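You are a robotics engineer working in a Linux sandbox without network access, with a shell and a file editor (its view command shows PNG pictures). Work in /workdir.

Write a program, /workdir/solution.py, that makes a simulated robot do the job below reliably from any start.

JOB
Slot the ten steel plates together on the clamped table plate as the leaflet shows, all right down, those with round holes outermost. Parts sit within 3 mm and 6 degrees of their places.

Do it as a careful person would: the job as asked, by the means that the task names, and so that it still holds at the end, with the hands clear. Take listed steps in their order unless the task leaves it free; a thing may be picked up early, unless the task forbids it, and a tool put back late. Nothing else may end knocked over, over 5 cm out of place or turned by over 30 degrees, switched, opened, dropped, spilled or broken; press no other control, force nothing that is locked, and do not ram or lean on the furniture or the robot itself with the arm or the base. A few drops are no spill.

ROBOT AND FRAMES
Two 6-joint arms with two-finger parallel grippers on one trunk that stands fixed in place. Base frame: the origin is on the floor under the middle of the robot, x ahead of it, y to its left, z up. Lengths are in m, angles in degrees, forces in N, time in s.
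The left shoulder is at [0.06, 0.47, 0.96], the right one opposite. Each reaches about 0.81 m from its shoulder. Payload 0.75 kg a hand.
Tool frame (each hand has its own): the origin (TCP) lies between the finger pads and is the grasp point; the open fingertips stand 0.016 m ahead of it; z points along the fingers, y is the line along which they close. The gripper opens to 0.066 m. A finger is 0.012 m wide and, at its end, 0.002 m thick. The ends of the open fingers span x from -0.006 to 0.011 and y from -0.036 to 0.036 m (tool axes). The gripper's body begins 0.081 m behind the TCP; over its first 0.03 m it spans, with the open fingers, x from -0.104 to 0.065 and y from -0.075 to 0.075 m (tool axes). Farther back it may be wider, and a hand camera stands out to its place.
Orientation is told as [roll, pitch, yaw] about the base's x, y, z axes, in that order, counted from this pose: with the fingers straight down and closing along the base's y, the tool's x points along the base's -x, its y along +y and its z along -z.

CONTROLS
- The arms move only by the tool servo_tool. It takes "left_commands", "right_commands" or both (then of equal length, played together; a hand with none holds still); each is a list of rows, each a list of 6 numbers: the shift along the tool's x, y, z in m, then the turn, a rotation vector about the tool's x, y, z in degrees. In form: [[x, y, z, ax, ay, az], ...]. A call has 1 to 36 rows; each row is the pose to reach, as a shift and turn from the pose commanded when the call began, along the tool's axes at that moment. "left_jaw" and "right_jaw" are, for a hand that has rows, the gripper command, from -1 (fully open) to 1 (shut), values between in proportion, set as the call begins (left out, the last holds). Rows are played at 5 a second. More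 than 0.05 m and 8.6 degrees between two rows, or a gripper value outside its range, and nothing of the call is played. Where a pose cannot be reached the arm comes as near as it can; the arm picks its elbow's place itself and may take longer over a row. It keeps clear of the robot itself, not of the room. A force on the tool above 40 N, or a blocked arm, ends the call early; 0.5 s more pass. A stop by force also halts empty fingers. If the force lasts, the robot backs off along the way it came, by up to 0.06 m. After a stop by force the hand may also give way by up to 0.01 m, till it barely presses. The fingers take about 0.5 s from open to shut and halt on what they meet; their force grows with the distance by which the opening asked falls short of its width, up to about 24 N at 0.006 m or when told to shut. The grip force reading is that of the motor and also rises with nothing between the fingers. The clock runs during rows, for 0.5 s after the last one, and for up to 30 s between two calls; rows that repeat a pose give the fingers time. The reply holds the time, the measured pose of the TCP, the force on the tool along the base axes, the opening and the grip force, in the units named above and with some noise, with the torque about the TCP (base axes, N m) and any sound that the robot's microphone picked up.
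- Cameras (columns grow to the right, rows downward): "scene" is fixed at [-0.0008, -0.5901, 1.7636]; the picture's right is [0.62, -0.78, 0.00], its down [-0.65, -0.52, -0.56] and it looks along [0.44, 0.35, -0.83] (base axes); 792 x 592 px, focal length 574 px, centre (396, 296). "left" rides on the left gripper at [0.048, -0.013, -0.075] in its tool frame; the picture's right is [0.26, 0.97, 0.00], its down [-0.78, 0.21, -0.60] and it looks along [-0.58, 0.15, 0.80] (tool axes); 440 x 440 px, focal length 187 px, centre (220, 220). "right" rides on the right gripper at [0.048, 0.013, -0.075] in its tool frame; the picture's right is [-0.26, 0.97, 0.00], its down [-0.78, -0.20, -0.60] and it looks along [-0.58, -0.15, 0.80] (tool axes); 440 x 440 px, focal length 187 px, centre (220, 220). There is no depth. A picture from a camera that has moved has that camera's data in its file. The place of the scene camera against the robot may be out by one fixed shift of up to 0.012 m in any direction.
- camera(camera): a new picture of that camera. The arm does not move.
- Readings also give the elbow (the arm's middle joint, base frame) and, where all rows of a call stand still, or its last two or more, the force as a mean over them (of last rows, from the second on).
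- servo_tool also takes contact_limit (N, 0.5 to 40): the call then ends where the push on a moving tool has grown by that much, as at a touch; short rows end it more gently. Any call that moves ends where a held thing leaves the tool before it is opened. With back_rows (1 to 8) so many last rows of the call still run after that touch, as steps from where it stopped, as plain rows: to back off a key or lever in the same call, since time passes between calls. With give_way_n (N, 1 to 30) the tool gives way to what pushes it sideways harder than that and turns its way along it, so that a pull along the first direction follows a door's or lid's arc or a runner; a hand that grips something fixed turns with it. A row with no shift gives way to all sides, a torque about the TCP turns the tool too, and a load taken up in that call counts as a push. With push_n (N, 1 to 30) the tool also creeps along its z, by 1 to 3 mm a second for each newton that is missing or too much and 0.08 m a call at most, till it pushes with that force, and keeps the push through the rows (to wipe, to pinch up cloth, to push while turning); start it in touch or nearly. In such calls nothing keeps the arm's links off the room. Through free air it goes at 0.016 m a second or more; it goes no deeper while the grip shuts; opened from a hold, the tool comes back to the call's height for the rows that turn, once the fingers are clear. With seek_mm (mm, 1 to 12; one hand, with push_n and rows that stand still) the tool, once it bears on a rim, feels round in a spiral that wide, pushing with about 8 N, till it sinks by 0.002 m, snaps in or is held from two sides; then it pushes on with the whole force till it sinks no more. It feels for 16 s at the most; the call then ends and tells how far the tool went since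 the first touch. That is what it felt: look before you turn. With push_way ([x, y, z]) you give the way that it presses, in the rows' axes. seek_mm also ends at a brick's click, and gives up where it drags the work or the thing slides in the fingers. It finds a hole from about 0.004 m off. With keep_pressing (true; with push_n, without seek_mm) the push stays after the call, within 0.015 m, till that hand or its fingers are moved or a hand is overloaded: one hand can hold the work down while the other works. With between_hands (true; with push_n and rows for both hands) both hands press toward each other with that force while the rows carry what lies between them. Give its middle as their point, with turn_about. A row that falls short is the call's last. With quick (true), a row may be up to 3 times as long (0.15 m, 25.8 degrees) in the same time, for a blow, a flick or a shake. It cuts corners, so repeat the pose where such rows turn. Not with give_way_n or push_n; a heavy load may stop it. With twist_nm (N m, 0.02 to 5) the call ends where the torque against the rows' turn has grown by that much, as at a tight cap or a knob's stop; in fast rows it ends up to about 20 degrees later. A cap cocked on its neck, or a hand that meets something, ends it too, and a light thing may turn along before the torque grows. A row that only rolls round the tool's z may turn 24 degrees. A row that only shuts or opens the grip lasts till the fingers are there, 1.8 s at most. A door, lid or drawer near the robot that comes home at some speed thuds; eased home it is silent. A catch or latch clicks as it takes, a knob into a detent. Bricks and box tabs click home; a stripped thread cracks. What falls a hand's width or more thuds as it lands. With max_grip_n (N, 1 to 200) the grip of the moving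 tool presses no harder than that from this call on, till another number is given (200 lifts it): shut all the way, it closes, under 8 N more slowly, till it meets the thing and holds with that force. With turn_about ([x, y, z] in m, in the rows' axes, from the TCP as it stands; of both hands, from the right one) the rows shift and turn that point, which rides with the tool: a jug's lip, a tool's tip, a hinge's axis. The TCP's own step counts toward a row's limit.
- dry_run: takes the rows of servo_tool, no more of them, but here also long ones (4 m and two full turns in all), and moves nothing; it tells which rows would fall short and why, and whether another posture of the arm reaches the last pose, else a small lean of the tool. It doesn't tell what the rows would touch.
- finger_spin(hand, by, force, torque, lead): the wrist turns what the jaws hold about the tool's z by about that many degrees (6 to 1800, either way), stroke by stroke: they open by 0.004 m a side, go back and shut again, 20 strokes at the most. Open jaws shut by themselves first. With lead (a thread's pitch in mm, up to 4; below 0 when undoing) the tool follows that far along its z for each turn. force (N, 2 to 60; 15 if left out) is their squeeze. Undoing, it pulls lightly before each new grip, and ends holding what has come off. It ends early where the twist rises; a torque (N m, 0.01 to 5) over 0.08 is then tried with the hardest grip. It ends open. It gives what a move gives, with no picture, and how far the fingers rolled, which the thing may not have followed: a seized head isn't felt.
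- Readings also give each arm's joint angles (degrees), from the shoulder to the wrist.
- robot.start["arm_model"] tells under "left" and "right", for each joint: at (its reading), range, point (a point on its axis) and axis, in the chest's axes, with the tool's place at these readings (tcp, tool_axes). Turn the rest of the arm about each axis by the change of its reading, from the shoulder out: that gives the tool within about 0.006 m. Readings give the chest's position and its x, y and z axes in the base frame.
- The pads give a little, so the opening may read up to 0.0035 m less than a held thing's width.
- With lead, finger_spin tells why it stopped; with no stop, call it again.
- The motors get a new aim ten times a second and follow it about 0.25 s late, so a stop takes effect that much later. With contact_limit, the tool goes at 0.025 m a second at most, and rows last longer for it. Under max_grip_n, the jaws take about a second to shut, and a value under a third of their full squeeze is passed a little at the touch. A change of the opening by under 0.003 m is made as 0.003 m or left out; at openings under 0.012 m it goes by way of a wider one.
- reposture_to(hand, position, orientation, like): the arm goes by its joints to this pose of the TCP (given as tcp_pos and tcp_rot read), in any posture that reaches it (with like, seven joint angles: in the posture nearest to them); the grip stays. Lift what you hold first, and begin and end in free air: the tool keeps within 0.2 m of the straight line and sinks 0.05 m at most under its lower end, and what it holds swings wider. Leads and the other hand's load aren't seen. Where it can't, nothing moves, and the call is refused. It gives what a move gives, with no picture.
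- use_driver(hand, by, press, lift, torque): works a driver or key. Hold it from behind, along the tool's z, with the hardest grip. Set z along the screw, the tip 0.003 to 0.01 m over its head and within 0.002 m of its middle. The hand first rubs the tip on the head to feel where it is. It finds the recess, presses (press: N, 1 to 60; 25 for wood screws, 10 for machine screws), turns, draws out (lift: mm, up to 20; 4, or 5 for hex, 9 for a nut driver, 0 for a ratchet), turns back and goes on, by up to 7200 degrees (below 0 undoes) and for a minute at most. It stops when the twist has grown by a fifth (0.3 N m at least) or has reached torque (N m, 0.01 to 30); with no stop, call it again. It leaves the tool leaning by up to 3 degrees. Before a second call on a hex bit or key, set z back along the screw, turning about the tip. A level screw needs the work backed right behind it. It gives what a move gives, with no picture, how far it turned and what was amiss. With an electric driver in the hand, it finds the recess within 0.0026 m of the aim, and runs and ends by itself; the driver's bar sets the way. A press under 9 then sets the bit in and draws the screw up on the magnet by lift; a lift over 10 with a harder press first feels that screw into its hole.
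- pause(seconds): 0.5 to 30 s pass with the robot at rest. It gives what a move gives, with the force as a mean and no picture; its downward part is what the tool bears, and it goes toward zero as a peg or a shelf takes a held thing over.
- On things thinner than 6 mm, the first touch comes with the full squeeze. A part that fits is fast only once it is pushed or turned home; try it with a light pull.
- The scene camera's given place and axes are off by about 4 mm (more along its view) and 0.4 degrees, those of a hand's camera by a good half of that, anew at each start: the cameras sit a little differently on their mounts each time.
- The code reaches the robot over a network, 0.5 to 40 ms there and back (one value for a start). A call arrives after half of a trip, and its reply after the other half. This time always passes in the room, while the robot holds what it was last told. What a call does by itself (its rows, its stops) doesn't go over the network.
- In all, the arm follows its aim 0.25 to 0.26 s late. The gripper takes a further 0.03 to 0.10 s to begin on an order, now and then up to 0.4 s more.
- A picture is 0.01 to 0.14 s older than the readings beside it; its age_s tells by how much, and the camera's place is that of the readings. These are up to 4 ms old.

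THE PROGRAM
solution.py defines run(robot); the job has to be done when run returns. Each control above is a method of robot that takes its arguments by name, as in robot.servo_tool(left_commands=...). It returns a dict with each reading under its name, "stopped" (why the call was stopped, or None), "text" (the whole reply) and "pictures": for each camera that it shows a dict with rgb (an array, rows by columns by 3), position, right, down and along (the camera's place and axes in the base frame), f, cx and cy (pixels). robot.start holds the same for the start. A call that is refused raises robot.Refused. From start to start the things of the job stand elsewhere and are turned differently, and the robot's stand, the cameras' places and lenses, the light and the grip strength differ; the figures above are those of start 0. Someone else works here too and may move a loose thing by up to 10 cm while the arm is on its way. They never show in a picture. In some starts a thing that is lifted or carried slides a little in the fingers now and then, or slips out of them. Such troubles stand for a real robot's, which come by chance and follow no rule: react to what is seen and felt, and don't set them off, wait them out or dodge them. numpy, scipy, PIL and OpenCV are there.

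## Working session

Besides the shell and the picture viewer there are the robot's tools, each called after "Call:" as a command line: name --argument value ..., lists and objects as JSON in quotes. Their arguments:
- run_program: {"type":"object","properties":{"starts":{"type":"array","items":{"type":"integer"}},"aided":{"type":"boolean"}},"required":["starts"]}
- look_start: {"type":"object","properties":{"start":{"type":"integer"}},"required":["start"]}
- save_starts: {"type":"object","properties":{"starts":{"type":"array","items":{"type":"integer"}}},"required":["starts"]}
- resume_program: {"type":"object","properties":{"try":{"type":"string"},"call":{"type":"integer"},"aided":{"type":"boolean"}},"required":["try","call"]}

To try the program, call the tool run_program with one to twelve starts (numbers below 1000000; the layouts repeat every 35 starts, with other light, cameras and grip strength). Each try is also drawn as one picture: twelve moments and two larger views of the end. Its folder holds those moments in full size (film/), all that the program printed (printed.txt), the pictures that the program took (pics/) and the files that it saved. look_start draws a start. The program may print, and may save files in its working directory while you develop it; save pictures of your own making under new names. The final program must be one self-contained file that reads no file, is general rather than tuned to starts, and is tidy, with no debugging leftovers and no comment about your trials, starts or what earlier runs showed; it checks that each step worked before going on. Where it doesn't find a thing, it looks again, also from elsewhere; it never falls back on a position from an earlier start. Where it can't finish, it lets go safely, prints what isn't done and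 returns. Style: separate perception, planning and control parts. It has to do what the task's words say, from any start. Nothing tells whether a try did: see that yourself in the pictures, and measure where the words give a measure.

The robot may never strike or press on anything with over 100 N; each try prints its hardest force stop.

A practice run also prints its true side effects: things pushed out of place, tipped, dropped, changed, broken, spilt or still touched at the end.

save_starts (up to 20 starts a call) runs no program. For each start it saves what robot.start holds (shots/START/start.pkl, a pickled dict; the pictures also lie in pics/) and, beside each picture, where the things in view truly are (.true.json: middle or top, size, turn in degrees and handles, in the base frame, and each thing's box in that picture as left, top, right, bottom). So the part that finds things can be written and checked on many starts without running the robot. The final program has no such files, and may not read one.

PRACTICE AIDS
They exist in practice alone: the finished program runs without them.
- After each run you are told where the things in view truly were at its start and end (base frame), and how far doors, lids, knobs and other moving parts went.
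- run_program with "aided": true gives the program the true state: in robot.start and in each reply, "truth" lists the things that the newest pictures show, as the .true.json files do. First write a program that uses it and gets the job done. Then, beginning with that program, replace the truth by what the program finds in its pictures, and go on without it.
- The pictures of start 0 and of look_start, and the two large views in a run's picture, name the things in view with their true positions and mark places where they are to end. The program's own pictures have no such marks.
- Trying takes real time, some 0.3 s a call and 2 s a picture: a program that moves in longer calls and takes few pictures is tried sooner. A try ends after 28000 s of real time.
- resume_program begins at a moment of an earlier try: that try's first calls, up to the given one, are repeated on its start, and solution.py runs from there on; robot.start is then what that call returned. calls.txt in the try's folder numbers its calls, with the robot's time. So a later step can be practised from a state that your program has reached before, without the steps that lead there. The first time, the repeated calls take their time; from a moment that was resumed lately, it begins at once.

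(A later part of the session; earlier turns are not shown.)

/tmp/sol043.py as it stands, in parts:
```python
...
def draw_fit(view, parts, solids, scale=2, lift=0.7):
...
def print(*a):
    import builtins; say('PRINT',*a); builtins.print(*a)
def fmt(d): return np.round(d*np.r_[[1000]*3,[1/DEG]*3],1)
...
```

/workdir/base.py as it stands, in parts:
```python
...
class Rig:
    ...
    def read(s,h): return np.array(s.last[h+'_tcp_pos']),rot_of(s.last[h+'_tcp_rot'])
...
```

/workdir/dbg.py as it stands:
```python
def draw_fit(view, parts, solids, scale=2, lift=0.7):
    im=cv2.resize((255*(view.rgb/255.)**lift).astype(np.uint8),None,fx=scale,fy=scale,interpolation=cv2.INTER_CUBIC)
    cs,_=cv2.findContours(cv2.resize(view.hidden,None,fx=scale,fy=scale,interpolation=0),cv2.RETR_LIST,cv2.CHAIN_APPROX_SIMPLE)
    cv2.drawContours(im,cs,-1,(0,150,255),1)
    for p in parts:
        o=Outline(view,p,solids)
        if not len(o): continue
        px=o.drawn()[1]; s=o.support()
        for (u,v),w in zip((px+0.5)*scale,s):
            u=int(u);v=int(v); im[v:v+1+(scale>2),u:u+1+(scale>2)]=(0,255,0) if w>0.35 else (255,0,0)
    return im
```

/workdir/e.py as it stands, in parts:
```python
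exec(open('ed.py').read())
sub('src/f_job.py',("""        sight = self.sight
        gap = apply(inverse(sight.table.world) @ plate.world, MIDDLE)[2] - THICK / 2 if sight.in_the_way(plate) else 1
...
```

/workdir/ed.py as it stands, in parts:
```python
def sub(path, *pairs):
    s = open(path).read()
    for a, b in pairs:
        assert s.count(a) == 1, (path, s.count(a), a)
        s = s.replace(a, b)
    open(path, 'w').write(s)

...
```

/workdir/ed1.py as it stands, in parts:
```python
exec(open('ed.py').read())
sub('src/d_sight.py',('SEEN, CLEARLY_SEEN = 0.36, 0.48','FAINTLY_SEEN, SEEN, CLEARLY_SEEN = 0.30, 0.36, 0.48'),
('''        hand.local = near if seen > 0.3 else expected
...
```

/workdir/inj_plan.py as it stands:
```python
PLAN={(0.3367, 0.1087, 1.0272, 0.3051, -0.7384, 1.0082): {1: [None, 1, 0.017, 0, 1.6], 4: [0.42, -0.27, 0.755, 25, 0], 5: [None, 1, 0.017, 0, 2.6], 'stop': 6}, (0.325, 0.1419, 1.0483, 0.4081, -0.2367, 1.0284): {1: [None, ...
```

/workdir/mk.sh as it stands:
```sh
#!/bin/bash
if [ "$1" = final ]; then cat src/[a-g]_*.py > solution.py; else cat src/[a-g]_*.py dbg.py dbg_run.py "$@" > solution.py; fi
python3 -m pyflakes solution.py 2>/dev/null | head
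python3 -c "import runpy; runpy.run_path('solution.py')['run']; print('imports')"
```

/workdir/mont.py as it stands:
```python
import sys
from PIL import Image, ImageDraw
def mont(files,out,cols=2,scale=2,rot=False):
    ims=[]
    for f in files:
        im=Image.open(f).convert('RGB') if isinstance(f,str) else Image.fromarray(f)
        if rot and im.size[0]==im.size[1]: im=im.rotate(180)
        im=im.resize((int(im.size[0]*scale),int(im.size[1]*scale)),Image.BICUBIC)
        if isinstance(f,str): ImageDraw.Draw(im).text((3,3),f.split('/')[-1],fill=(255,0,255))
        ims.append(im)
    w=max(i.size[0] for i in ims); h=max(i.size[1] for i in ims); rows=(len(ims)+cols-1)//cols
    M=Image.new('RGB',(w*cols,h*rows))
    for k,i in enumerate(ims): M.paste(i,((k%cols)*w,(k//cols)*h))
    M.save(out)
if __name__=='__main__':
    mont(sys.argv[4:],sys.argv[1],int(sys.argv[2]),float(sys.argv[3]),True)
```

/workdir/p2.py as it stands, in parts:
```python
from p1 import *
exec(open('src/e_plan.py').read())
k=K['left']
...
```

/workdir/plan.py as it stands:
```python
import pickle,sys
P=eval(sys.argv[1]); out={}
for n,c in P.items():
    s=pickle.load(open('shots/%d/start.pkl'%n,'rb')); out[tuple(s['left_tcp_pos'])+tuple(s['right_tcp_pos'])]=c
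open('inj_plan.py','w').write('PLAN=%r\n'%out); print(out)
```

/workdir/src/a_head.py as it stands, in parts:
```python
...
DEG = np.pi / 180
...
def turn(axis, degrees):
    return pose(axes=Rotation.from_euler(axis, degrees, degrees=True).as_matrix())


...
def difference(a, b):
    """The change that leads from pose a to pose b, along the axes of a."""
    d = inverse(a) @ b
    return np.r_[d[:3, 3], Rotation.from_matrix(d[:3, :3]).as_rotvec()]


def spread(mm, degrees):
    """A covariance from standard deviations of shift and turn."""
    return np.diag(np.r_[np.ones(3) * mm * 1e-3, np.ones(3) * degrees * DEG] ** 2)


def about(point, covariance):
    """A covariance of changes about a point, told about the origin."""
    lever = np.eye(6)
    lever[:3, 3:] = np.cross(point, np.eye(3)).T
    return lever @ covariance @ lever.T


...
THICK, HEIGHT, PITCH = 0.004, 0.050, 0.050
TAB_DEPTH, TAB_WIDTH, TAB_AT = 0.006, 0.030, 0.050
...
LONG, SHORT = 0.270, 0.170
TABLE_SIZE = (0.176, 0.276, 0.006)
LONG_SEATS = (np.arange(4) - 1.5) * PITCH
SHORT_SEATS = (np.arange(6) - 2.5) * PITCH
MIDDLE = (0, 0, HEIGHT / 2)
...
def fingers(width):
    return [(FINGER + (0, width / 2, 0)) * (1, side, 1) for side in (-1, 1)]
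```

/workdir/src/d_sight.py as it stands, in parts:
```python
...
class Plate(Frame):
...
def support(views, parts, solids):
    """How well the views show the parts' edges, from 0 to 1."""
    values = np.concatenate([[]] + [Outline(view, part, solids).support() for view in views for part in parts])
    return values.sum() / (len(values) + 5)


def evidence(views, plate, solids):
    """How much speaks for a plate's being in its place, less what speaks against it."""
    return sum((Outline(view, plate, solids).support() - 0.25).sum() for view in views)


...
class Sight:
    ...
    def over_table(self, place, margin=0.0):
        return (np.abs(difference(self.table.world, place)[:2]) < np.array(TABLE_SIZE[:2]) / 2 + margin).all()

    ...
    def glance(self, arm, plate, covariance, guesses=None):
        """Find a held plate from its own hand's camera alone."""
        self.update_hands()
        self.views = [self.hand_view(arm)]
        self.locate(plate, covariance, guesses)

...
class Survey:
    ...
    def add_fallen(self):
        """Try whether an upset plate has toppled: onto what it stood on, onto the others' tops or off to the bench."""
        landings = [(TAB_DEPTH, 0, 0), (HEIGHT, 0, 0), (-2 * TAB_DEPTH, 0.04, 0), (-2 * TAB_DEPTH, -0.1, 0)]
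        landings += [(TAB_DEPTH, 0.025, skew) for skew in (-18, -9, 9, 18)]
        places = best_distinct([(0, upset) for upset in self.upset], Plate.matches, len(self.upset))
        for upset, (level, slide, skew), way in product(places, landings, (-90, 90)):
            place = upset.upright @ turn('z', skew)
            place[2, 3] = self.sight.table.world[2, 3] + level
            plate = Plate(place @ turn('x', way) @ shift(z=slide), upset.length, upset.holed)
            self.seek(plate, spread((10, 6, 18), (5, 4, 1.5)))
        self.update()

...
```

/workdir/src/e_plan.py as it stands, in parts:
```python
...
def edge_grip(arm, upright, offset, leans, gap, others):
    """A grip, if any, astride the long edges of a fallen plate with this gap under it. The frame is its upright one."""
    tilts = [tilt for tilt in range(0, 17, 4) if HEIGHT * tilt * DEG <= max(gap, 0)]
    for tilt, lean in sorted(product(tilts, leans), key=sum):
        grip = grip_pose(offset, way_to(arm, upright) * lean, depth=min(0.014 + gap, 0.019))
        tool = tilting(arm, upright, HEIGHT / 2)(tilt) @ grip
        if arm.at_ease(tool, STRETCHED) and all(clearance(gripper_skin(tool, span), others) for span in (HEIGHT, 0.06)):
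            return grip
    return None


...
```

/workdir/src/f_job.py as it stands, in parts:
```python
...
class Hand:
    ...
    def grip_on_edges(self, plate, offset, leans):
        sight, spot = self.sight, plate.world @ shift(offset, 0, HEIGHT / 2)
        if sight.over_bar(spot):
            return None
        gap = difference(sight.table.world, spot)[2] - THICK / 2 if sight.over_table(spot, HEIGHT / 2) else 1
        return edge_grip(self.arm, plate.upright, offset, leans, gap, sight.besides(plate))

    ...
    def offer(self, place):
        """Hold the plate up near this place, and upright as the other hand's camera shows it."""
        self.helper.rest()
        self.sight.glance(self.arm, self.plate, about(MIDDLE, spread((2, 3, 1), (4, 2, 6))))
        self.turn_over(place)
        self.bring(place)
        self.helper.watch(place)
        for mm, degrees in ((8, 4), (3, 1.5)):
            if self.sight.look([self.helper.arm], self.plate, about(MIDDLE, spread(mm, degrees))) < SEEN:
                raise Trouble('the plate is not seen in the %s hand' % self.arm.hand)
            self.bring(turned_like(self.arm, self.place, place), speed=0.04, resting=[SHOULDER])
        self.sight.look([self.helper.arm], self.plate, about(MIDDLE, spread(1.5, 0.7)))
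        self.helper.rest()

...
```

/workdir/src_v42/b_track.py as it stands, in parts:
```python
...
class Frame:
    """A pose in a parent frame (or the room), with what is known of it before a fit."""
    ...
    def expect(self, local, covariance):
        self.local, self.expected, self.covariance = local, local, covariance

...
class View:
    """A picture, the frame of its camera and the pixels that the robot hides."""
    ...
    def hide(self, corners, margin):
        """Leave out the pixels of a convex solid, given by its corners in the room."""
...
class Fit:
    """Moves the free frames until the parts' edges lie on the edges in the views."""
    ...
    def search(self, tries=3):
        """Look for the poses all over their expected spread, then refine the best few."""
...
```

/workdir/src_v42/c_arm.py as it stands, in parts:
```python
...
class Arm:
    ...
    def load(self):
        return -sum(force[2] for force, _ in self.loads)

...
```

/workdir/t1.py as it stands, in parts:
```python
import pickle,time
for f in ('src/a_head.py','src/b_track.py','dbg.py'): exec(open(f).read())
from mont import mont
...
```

```bash
cd /workdir && for n in 1 2 9 11; do echo "== $n: $(grep -c '> turn_over' runs/056_start$n/log.txt) wheels"; grep "=== plate\|INJECT\|PRINT\|> haul\|> pick_up\|> turn_over\|> take_over\|> lay_back\|> put_back" runs/056_start$n/log.txt | cut -c1-90 | awk '/INJECT|PRINT/{f=1} f' | grep -v "injected drop" | head -24; done; awk '/> pick_up/{f=1} f' runs/056_start1/log.txt | grep -v "nudge\|^    0.[12]7" | sed -e 's/ off \[[^]]*\]//' | cut -c1-160 | head -60
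```

```text
== 1: 4 wheels
INJECT drop [0.51 0.3  0.76] -0.02921109048019906
=== plate [0.61 0.3  0.74] to [ 0.66 -0.    0.75] call 113
=== plate [0.56 0.3  0.74] to [ 0.51 -0.    0.75] call 175
=== plate [ 0.59 -0.42  0.74] to [ 0.59 -0.08  0.75] call 213
INJECT drop [ 0.43 -0.28  0.78] -16.328618173080763
=== plate [ 0.43 -0.28  0.74] to [ 0.59 -0.08  0.75] call 265
> pick_up c265
> turn_over c277
PRINT Once more, since the plate is not seen in the right hand
> turn_over c286
PRINT Once more, since the plate is not seen in the right hand
> turn_over c295
PRINT Looking again, since the plate is not where it was
> put_back c310
> lay_back c312
> turn_over c312
=== plate [ 0.59 -0.33  0.74] to [ 0.59 -0.08  0.75] call 385
=== plate [ 0.59 -0.23  0.74] to [0.59 0.07 0.75] call 422
INJECT drop [ 0.59 -0.24  0.76] 1.0726771671626225
PRINT Not done: 4 plates are not slotted in, and 0 are not right down.
== 2: 1 wheels
INJECT drop [0.5  0.31 0.76] 0.012840922921036294
=== plate [0.5  0.31 0.75] to [0.56 0.   0.75] call 109
=== plate [0.61 0.31 0.74] to [0.66 0.   0.75] call 147
=== plate [0.56 0.31 0.74] to [0.51 0.   0.75] call 211
=== plate [ 0.58 -0.42  0.74] to [ 0.58 -0.07  0.75] call 254
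INJECT drop [ 0.58 -0.03  0.81] -30.05457511710507
=== plate [ 0.59 -0.02  0.8 ] to [ 0.58 -0.07  0.75] call 306
> haul c306
> haul c324
> pick_up c342
> turn_over c355
> take_over c375
PRINT Not done: 5 plates are not slotted in, and 0 are not right down.
== 9: 1 wheels
INJECT drop [0.42 0.2  0.76] -19.7671985885952
=== plate [0.42 0.2  0.74] to [0.55 0.01 0.75] call 113
> pick_up c113
PRINT Looking again, since the left arm was stopped: stopped in row 1 (left hand): the for
=== plate [0.42 0.2  0.74] to [0.55 0.01 0.75] call 156
> pick_up c156
> turn_over c169
> take_over c188
=== plate [0.6  0.31 0.75] to [0.65 0.01 0.75] call 219
=== plate [0.55 0.31 0.75] to [0.5  0.01 0.75] call 324
=== plate [ 0.58 -0.41  0.75] to [ 0.58 -0.07  0.75] call 366
INJECT drop [0.56 0.03 0.81] -7.27313110973237
PRINT Not done: 5 plates are not slotted in, and 0 are not right down.
== 11: 0 wheels
INJECT drop [ 0.58 -0.46  0.82] -1.6589934681859206
=== plate [ 0.57 -0.46  0.73] to [ 0.58 -0.08  0.74] call 277
=== plate [ 0.58 -0.33  0.73] to [0.58 0.07 0.74] call 321
INJECT drop [ 0.58 -0.33  0.75] 0.2153121778962576
PRINT Not done: 4 plates are not slotted in, and 0 are not right down.
> pick_up c265
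> reach_for c265
   go r [-1.6  0.6 -0.1  0.2  0.2  0.1] q [28. 33. 98.  2. 52. 42.] F [2.4, 1.8, 3.9] w 0.0659
#66 c267  r surprise [ 5.9 -7.4 -3.8 -0.2 -0.9 -0.8] sup 0.63
      plate moved [0.5 0.2 0.  0.  0.2 0. ] sup [0.69] ERR [-0.  -0.   1.2] yaw -0.2 tilt 90.0/90
   go r [-1.7 -2.  -2.4 -0.2  0.3 -0.1] q [29. 35. 98.  3. 51. 42.] F [-7.8, -5.0, 2.6] w 0.0659
#67 c269  r surprise [ 0.4 -0.3 -0.2 -0.1  0.   0.1] sup 0.64
      plate moved [ 0.4  0.1 -0.2 -0.   0.   0. ] sup [0.64] ERR [ 0.3 -0.3  1.1] yaw -0.2 tilt 90.0/90
   go r [-2.1 -1.1  8.4 -0.3  0.5  0.9] q [29. 36. 98.  3. 50. 41.] F [-17.1, -11.5, 25.9] w 0.0631
> close_on c270
#68 c272 GLANCE [-0.2 -2.6 -0.3 -0.2 -0.   0.6] sup 0.38
> carry c272
   go r [-2.  -1.8 -1.4 -0.2  0.6 -0.2] q [29. 33. 98.  3. 54. 42.] F [-0.3, 0.7, -9.1] w 0.0497
   go r [-0.  -3.7 -0.3  0.1  0.2 -0.3] q [28. 26. 96.  3. 62. 43.] F [-0.9, 0.2, -7.6] w 0.0497
   go r [ 0.1 -1.2  0.1  0.4  0.2 -0.2] q [28. 25. 96.  3. 61. 43.] F [10.6, 5.6, -5.1] w 0.0497
   go r [-0.8  0.  -0.2 -0.2  0.3  0.2] q [31. 26. 64.  2. 93. 46.] F [-12.3, -7.1, -8.2] w 0.0497
> offer c276
#69 c277 GLANCE [  3.6 -12.    0.2  -6.8  -1.3   4.6] sup 0.24
> turn_over c277
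   go r [-0.  -0.4  1.7 -0.2  0.   0. ] q [31. 26. 67.  2. 91. 46.] F [14.5, 8.1, 0.2] w 0.0497
   go r [-0.4 -1.8 -2.8  0.4  0.3 -0. ] q [ 32.  46.  78. 120.  63. -39.] F [-10.9, -7.6, 1.1] w 0.0497
   go r [-1.3  0.8  0.3  0.4  0.2  0.4] q [ 32.  54.  76. 122.  67. -45.] F [-10.6, -6.7, 2.6] w 0.0497
#70 c284  l surprise [-1.  -1.3 -0.6  0.4  0.9 -0.8] sup 0.52
      plate moved [ 5.2 -1.   0.5 -0.3  3.   0.8] sup [0.15] ERR [ 11.2 -15.9  17.6] yaw -36.8 tilt 3.2/5
PRINT Once more, since the plate is not seen in the right hand
> offer c284
#71 c286 GLANCE [-1.6  5.9 -0.5  1.8  1.   5. ] sup 0.17
> turn_over c286
   go r [-0.4  0.6 -0.1  0.2  0.  -0. ] q [  7.  28. 113. 106.  88. -48.] F [8.5, 1.7, -8.3] w 0.0497
   go r [ 0.1 -0.7 -0.6  0.3 -0.1 -0.1] q [ 33.  42.  85. 125.  59. -49.] F [-9.8, -8.0, -0.6] w 0.0497
   go r [-3.3  3.1  1.6  0.5 -0.1  0.8] q [ 33.  51.  83. 128.  64. -56.] F [-10.0, -7.1, 2.7] w 0.0497
#72 c293  l surprise [ 0.  -0.3 -0.5  0.1  0.2 -0. ] sup 0.56
      plate moved [ 5.7 -0.6 -0.1 -1.2 -0.2  3.1] sup [0.19] ERR [13.3 -6.7 18.6] yaw -29.0 tilt 0.7/2
PRINT Once more, since the plate is not seen in the right hand
> offer c293
#73 c295 GLANCE [ 3.4 -0.3 -1.5 -1.2 -2.5 10.8] sup 0.15
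> turn_over c295
   go r [ 0.3  0.9  0.1  0.3 -0.2  0.1] q [  8.  24. 119. 110.  85. -55.] F [9.7, 1.3, -8.7] w 0.0497
   go r [-0.2 -0.1  1.8  0.5 -0.   0.1] q [ 39.  37.  95. 149.  53. -65.] F [-9.7, -8.1, -0.5] w 0.0497
   go r [ 0.6  1.6  1.   0.3 -0.4 -0. ] q [ 39.  46.  93. 152.  60. -70.] F [-6.8, -6.9, 3.1] w 0.0497
#74 c302  l surprise [ 0.4 -0.3  0.3  0.1  0.  -0. ] sup 0.65
      plate moved [-11.6  11.3 -17.7   3.1   7.6  12.3] sup [0.41] ERR [ 7.5  1.1 -1.7] yaw -6.4 tilt 8.0/3
   go r [-0.5  0.1 -1.7 -0.4  0.1  0. ] q [ 39.  46.  93. 165.  57. -86.] F [-1.6, -1.9, -8.3] w 0.0497
#75 c304  l surprise [ 0.9 -1.8  0.1 -0.3 -0.3  0. ] sup 0.67
      plate moved [ 0.5  1.  -0.6 -0.4 -0.2  0.9] sup [0.4] ERR [11.4 -1.1 -2. ] yaw -8.0 tilt 0.9/8
   go r [-0.4  0.5  1.5  0.1 -0.5  0.1] q [ 39.  46.  93. 166.  58. -87.] F [-0.7, -0.7, -5.9] w 0.0497
#76 c306  l surprise [ 0.5 -0.7  0.   0.1  0.1  0. ] sup 0.66
      plate moved [-0.  -0.2  0.7  0.1 -0.1  0.1] sup [0.42] ERR [10.9 -1.1 -1.2] yaw -7.8 tilt 0.6/8
> reach_for c307
   go l [-0.9 -0.8 -1.1  0.   0.   0.1] q [  59.   47.   45.  -42.   65. -115.] F [0.9, -1.2, 3.6] w 0.0197
#77 c310  l surprise [ 4.7  0.8 -4.2 -0.8 -2.3  1.3] sup 0.63
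      plate moved [-0.   0.1 -0.1 -0.  -0.  -0.1] sup [0.19] ERR [10.9 -1.  -1.3] yaw -8.0 tilt 0.6/8
PRINT Looking again, since the plate is not where it was
> take_stock c310
> put_back c310
> lay_back c312
> turn_over c312
   go r [-2.7  1.8  2.2  0.8  0.2  1. ] q [ 17.  12. 136. 144.  72. -77.] F [8.0, 2.3, -9.3] w 0.0497
   go r [ 2.9  0.5  2.7  0.5 -0.5 -0.1] q [ 42.  20. 122. -65.  26. 106.] F [0.8, 1.7, 1.3] w 0.0497
   STOPPED call 318 time_s: 668.3
```

```bash
cd /workdir && cat > e1.py <<'E'
exec(open('ed.py').read())
sub('src/a_head.py',("TABLE_SIZE = (0.176, 0.276, 0.006)\n","TABLE_SIZE, TABLE_OVER_BENCH = (0.176, 0.276, 0.006), 0.014\n"))
sub('src/f_job.py',("""        gap = difference(sight.table.world, spot)[2] - THICK / 2 if sight.over_table(spot, HEIGHT / 2) else 1
""","""        ground = 0 if sight.over_table(spot, HEIGHT / 2) else -TABLE_OVER_BENCH
        gap = max(difference(sight.table.world, spot)[2] - THICK / 2 - ground, 0)
"""),
("""        self.sight.glance(self.arm, self.plate, about(MIDDLE, spread((2, 3, 1), (4, 2, 6))))
""","""        swung = [self.plate.local @ turn('z', degrees) for degrees in (0, -18, 18, -36, 36, -54, 54)]
        self.sight.glance(self.arm, self.plate, about(MIDDLE, spread((2, 3, 1), (4, 2, 6))), swung)
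"""))
sub('src/e_plan.py',("HEIGHT * tilt * DEG <= max(gap, 0)]","HEIGHT * tilt * DEG <= gap]"))
sub('src/d_sight.py',("""        landings = [(TAB_DEPTH, 0, 0), (HEIGHT, 0, 0), (-2 * TAB_DEPTH, 0.04, 0), (-2 * TAB_DEPTH, -0.1, 0)]
""","""        bench = THICK / 2 - TABLE_OVER_BENCH
        landings = [(TAB_DEPTH, 0, 0), (HEIGHT, 0, 0), (bench, 0.04, 0), (bench, -0.1, 0)]
"""))
E
python3 e1.py; cat > t49.py <<'E'
exec(open('off.py').read())
G=pickle.load(open('runs/056_start1/glances.pkl','rb'))
for g in G:
    if g['call'] not in (277,): continue
    hand=Frame(np.eye(4)); cam=Frame(g['camera'],hand); p=dict(g['picture']); p['rgb']=cv2.imdecode(p['rgb'],1); v=View(p,cam)
    for piece in fingers(g['width']): v.hide(piece,6)
    for a in (0,-18,18,-36,36,-54,54):
        pl=Plate(g['before']@turn('z',a),g['length'],g['holed']); pl.parent=hand; pl.expect(pl.local,about(MIDDLE,spread((2,3,1),(4,2,6)))); Fit([v],[pl],[pl],[pl]).search()
        print(a,fmt(difference(g['before'],pl.local)),'%.1f %.2f'%(evidence([v],pl,[pl]),support([v],[pl],[pl])))
        if a in(36,-36): cv2.imwrite('v/g%d.png'%(a>0),draw_fit(v,[pl],[pl])[...,::-1])
E
python3 t49.py; python3 mont.py v/a.png 2 0.8 v/g0.png v/g1.png
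```

```text
Traceback (most recent call last):
  File "/workdir/t49.py", line 9, in <module>
    print(a,fmt(difference(g['before'],pl.local)),'%.1f %.2f'%(evidence([v],pl,[pl]),support([v],[pl],[pl])))
            ^^^
NameError: name 'fmt' is not defined. Did you mean: 'Fit'?
Traceback (most recent call last):
  File "/workdir/mont.py", line 16, in <module>
    mont(sys.argv[4:],sys.argv[1],int(sys.argv[2]),float(sys.argv[3]),True)
    ~~~~^^^^^^^^^^^^^^^^^^^^^^^^^^^^^^^^^^^^^^^^^^^^^^^^^^^^^^^^^^^^^^^^^^^
  File "/workdir/mont.py", line 6, in mont
    im=Image.open(f).convert('RGB') if isinstance(f,str) else Image.fromarray(f)
       ~~~~~~~~~~^^^
FileNotFoundError: [Errno 2] No such file or directory: 'v/g0.png'
```

View /workdir/v/a.png

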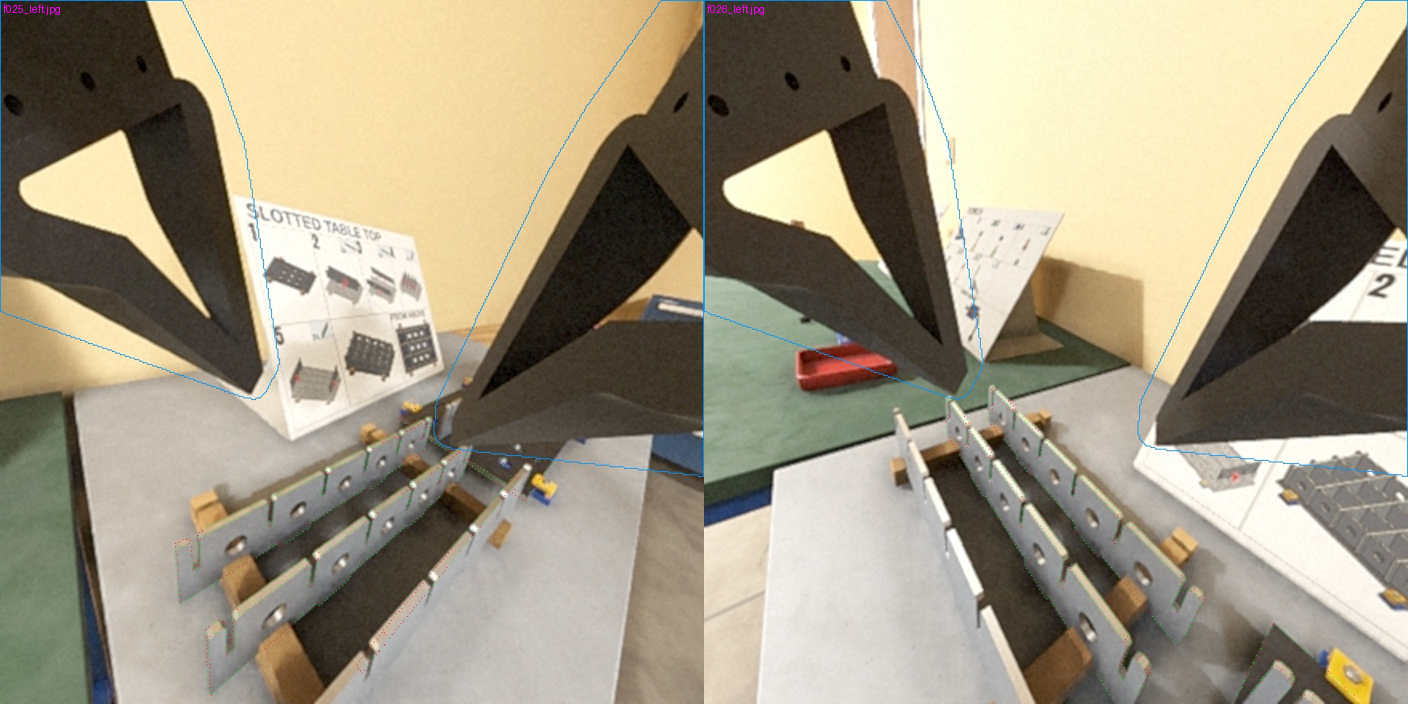

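```bash
cd /workdir && sed -i '1a fmt=lambda d: np.round(d*np.r_[[1000]*3,[1/DEG]*3],1)' t49.py && python3 t49.py && python3 mont.py v/a.png 2 0.7 v/g0.png v/g1.png
```

```text
0 [  3.8 -15.1  -0.4  -6.8  -1.3   4.6] -0.5 0.24
-18 [-0.8 -1.2 -0.1 -1.8 -0.3 -6.7] -58.3 0.09
18 [-1.6  6.2  0.2  2.3 -0.1 44.1] 47.2 0.41
-36 [  1.1   4.5   0.1   1.7   0.7 -14.8] -77.8 0.07
36 [-0.4 10.3 -2.2  1.1  0.5 45. ] 157.3 0.77
-54 [  6.3   1.6  -0.    1.7  -1.9 -71.7] -69.5 0.06
54 [-1.6  7.8 -0.3  1.7  0.2 45.3] 65.5 0.47
```

View /workdir/v/a.png

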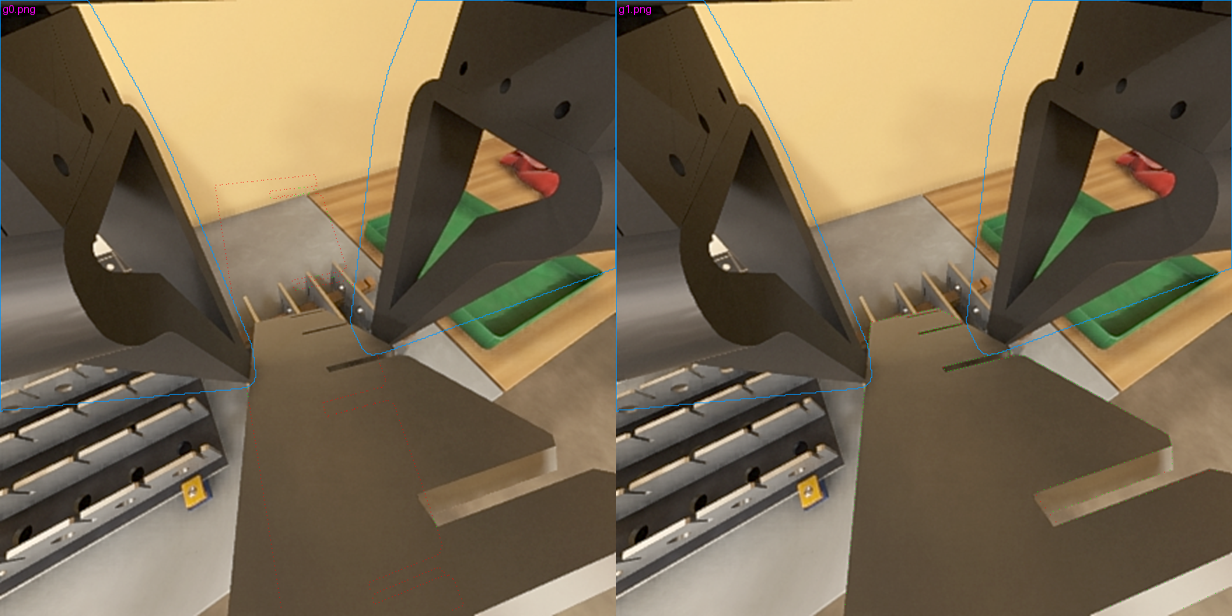

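```bash
cd /workdir && python3 plan.py "{1:{4:[0.42,-0.27,0.755,25,0],'stop':5},9:{1:[0.42,0.2,0.76,20,0],'stop':2},13:{0:[0.42,0.1,0.76,20,0],'stop':1},14:{4:[0.42,-0.2,0.755,-25,10],'stop':5}}" >/dev/null; ./mk.sh inj_plan.py inj7.py
```

```text
imports
```

Call:
run_program --starts '[1,9,13,14]' --aided true

```text
start 1: the program ran to its end; ended at 722 s after 381 calls; force stops 0; side effects: none; picture: runs/057_start1/film.png
truly, at the start (base frame, m): long holed plate middle [0.606, 0.31, 0.77], turned -90.0 degrees; long plain rib middle [0.502, 0.31, 0.77], turned -90.0 degrees; long plain rib middle [0.658, 0.31, 0.77], turned -90.0 degrees; long holed plate middle [0.554, 0.31, 0.77], turned -90.0 degrees; short holed plate middle [0.58, -0.277, 0.773], turned 0.0 degrees; short plain rib middle [0.58, -0.185, 0.773], turned 0.0 degrees; short plain rib middle [0.58, -0.231, 0.773], turned 0.0 degrees; short plain rib middle [0.58, -0.323, 0.773], turned 0.0 degrees; short plain rib middle [0.58, -0.415, 0.773], turned 0.0 degrees; short holed plate middle [0.58, -0.369, 0.773], turned 0.0 degrees; green tray middle [0.6, -0.625, 0.757], turned -90.0 degrees
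truly, at the end (base frame, m): long holed plate middle [0.655, 0.005, 0.776], turned -90.0 degrees; long plain rib middle [0.555, 0.005, 0.776], turned -90.0 degrees; long plain rib middle [0.605, 0.005, 0.776], turned -90.0 degrees; long holed plate middle [0.505, 0.005, 0.776], turned -90.0 degrees; short holed plate middle [0.582, -0.28, 0.773], turned 0.0 degrees; short plain rib middle [0.58, -0.185, 0.773], turned 0.0 degrees; short plain rib middle [0.58, -0.228, 0.773], turned 0.0 degrees; short plain rib middle [0.58, -0.323, 0.773], turned 0.0 degrees; short plain rib middle [0.58, -0.07, 0.779], turned 0.0 degrees; short holed plate middle [0.58, -0.369, 0.773], turned 0.0 degrees
Looking again, since injected drop
Not done: 5 plates are not slotted in, and 0 are not right down.

start 9: the program ran to its end; ended at 470 s after 187 calls; force stops 0; side effects: none; picture: runs/057_start9/film.png
truly, at the start (base frame, m): long holed plate middle [0.606, 0.31, 0.77], turned -90.0 degrees; long plain rib middle [0.502, 0.31, 0.77], turned -90.0 degrees; long plain rib middle [0.658, 0.31, 0.77], turned -90.0 degrees; long holed plate middle [0.554, 0.31, 0.77], turned -90.0 degrees; short holed plate middle [0.58, -0.277, 0.773], turned 0.0 degrees; short plain rib middle [0.58, -0.185, 0.773], turned 0.0 degrees; short plain rib middle [0.58, -0.231, 0.773], turned 0.0 degrees; short plain rib middle [0.58, -0.323, 0.773], turned 0.0 degrees; short plain rib middle [0.58, -0.415, 0.773], turned 0.0 degrees; short holed plate middle [0.58, -0.369, 0.773], turned 0.0 degrees; green tray middle [0.6, -0.625, 0.757], turned -90.0 degrees
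truly, at the end (base frame, m): long holed plate middle [0.606, 0.31, 0.77], turned -90.0 degrees; long plain rib middle [0.555, 0.005, 0.776], turned -90.0 degrees; long plain rib middle [0.605, 0.005, 0.776], turned -90.0 degrees; long holed plate middle [0.554, 0.31, 0.77], turned -90.0 degrees; short holed plate middle [0.58, -0.277, 0.773], turned 0.0 degrees; short plain rib middle [0.58, -0.185, 0.773], turned 0.0 degrees; short plain rib middle [0.58, -0.231, 0.773], turned 0.0 degrees; short plain rib middle [0.58, -0.323, 0.773], turned 0.0 degrees; short plain rib middle [0.58, -0.415, 0.773], turned 0.0 degrees; short holed plate middle [0.58, -0.369, 0.773], turned 0.0 degrees; green tray middle [0.6, -0.625, 0.757], turned -90.0 degrees
Looking again, since injected drop
Not done: 8 plates are not slotted in, and 0 are not right down.

start 13: the program ran to its end; ended at 353 s after 86 calls; force stops 0; side effects: none; picture: runs/057_start13/film.png
truly, at the start (base frame, m): long holed plate middle [0.606, 0.31, 0.77], turned -90.0 degrees; long plain rib middle [0.502, 0.31, 0.77], turned -90.0 degrees; long plain rib middle [0.658, 0.31, 0.77], turned -90.0 degrees; long holed plate middle [0.554, 0.31, 0.77], turned -90.0 degrees; short holed plate middle [0.58, -0.277, 0.773], turned 0.0 degrees; short plain rib middle [0.58, -0.185, 0.773], turned 0.0 degrees; short plain rib middle [0.58, -0.231, 0.773], turned 0.0 degrees; short plain rib middle [0.58, -0.323, 0.773], turned 0.0 degrees; short plain rib middle [0.58, -0.415, 0.773], turned 0.0 degrees; short holed plate middle [0.58, -0.369, 0.773], turned 0.0 degrees
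truly, at the end (base frame, m): long holed plate middle [0.606, 0.31, 0.77], turned -90.0 degrees; long plain rib middle [0.502, 0.31, 0.77], turned -90.0 degrees; long plain rib middle [0.605, 0.005, 0.776], turned -90.0 degrees; long holed plate middle [0.554, 0.31, 0.77], turned -90.0 degrees; short holed plate middle [0.58, -0.277, 0.773], turned 0.0 degrees; short plain rib middle [0.58, -0.185, 0.773], turned 0.0 degrees; short plain rib middle [0.58, -0.231, 0.773], turned 0.0 degrees; short plain rib middle [0.58, -0.323, 0.773], turned 0.0 degrees; short plain rib middle [0.58, -0.415, 0.773], turned 0.0 degrees; short holed plate middle [0.58, -0.369, 0.773], turned 0.0 degrees
Once more, since the left arm does not reach that far
Not done: 9 plates are not slotted in, and 0 are not right down.

start 14: the program ran to its end; ended at 492 s after 267 calls; force stops 0; side effects: none; picture: runs/057_start14/film.png
truly, at the start (base frame, m): long holed plate middle [0.606, 0.31, 0.77], turned -90.0 degrees; long plain rib middle [0.502, 0.31, 0.77], turned -90.0 degrees; long plain rib middle [0.658, 0.31, 0.77], turned -90.0 degrees; long holed plate middle [0.554, 0.31, 0.77], turned -90.0 degrees; short holed plate middle [0.58, -0.277, 0.773], turned 0.0 degrees; short plain rib middle [0.58, -0.185, 0.773], turned 0.0 degrees; short plain rib middle [0.58, -0.231, 0.773], turned 0.0 degrees; short plain rib middle [0.58, -0.323, 0.773], turned 0.0 degrees; short plain rib middle [0.58, -0.415, 0.773], turned 0.0 degrees; short holed plate middle [0.58, -0.369, 0.773], turned 0.0 degrees
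truly, at the end (base frame, m): long holed plate middle [0.655, 0.006, 0.776], turned -90.0 degrees; long plain rib middle [0.555, 0.006, 0.776], turned -90.0 degrees; long plain rib middle [0.605, 0.006, 0.776], turned -90.0 degrees; long holed plate middle [0.505, 0.005, 0.776], turned -90.0 degrees; short holed plate middle [0.58, -0.277, 0.773], turned 0.0 degrees; short plain rib middle [0.58, -0.185, 0.773], turned 1.0 degrees; short plain rib middle [0.58, -0.231, 0.773], turned 0.0 degrees; short plain rib middle [0.58, -0.323, 0.773], turned 0.0 degrees; short plain rib middle [0.579, -0.07, 0.779], turned 0.0 degrees; short holed plate middle [0.58, -0.369, 0.773], turned 0.0 degrees; green tray middle [0.6, -0.625, 0.757], turned -90.0 degrees
Once more, since injected drop
Not done: 5 plates are not slotted in, and 0 are not right down.
```

```bash
cd /workdir && for n in 1 9; do awk '/> pick_up/{f=1} f' runs/057_start$n/log.txt | grep -v "nudge\|^    0.[12]7\|surprise\|^> " | sed -e 's/ off \[[^]]*\]//' -e 's/ tabs \[\[.*\]\]//'| cut -c1-130 | sed -n '5,22p' | grep -v "^   go . .*w 0.04"; done; rm -rf src_v42; cp -r src src_v42; ./mk.sh final; awk 'length>120{print FILENAME": "FNR}' src/*.py; cp solution.py solution_v42_final.py; wc solution.py
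```

```text
   go r [-1.5 -1.2  4.2  0.   0.4  0.4] q [30. 36. 99.  3. 49. 43.] F [-13.6, -8.1, 15.2] w 0.0647
#70 c278 GLANCE [ 0.2 -0.  -0.   0.1  0.  -0.5] sup 0.35
#71 c283 GLANCE [ 3.7  4.5 -2.6  0.7  0.6 28. ] sup 0.75
      plate moved [ -7.  -14.  -18.7  -4.9   1.9  -1.9] sup [0.68] ERR [-0.7  0.3 -0.2] yaw 0.2 tilt 4.7/5
      plate moved [-1.   0.7  0.1 -0.1  0.1  0.2] sup [0.65] ERR [-0.7  0.4 -0.4] yaw 0.2 tilt 0.1/0
      plate moved [ 0.1 -0.   0.3  0.1 -0.   0. ] sup [0.65] ERR [-1.1  0.9 -1.1] yaw 0.2 tilt 0.2/0
   go l [ 0.8 -0.4 -0.1 -0.   0.1  0.2] q [  63.   39.   57.  -44.   65. -109.] F [0.6, -1.7, 2.9] w 0.0203
      plate moved [ 0.2 -0.3  0.2  0.2 -0.1 -0.2] sup [0.64] ERR [-1.   0.5 -0.9] yaw 0.0 tilt 0.4/0
   go l [-0.1  1.  -1.3  0.2  0.3 -0. ] q [  63.   40.   58.  -42.   64. -111.] F [-2.8, 3.7, 1.4] w 0.0203
   go l [-1.   1.7 -0.4  0.4  0.5 -0.1] q [ 36.  40.  91.  -3.  49. -56.] F [-8.4, 4.6, 7.1] w 0.0659
#36 c124 GLANCE [-0.3 -0.4  0.1 -0.2 -0.2 -0.3] sup 0.64
#37 c129 GLANCE [-0.1  0.2  0.1  0.4  0.   0.1] sup 0.67
      plate moved [  4.2 -12.1   8.5  -0.8   1.7   0.1] sup [0.59] ERR [ 0.9 -0.3 -1.1] yaw -0.5 tilt 1.8/2
      plate moved [ 0.4  0.  -0.5 -0.4  0.1  0.3] sup [0.58] ERR [ 1.3 -0.9 -0.9] yaw 0.5 tilt 0.5/1
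      plate moved [-0.3  0.3  0.3  0.1 -0.  -0.5] sup [0.58] ERR [ 1.1 -0.9 -0.8] yaw -0.1 tilt 0.0/0
   go r [-1.6 -0.7 -0.5 -0.  -0.   0.1] q [ 38.  47.  38.  22.  71. 125.] F [-15.8, -11.2, -4.1] w 0.0205
      plate moved [0.7 1.6 0.8 0.2 0.  0.1] sup [0.55] ERR [-0.4 -0.2 -0.1] yaw -0.0 tilt 0.2/0
   go r [ 0.2 -0.  -1.7 -0.1  0.1 -0.2] q [ 37.  50.  37.  25.  73. 125.] F [-15.5, -10.4, -2.7] w 0.0205
imports
  2332  12926 114275 solution.py
```

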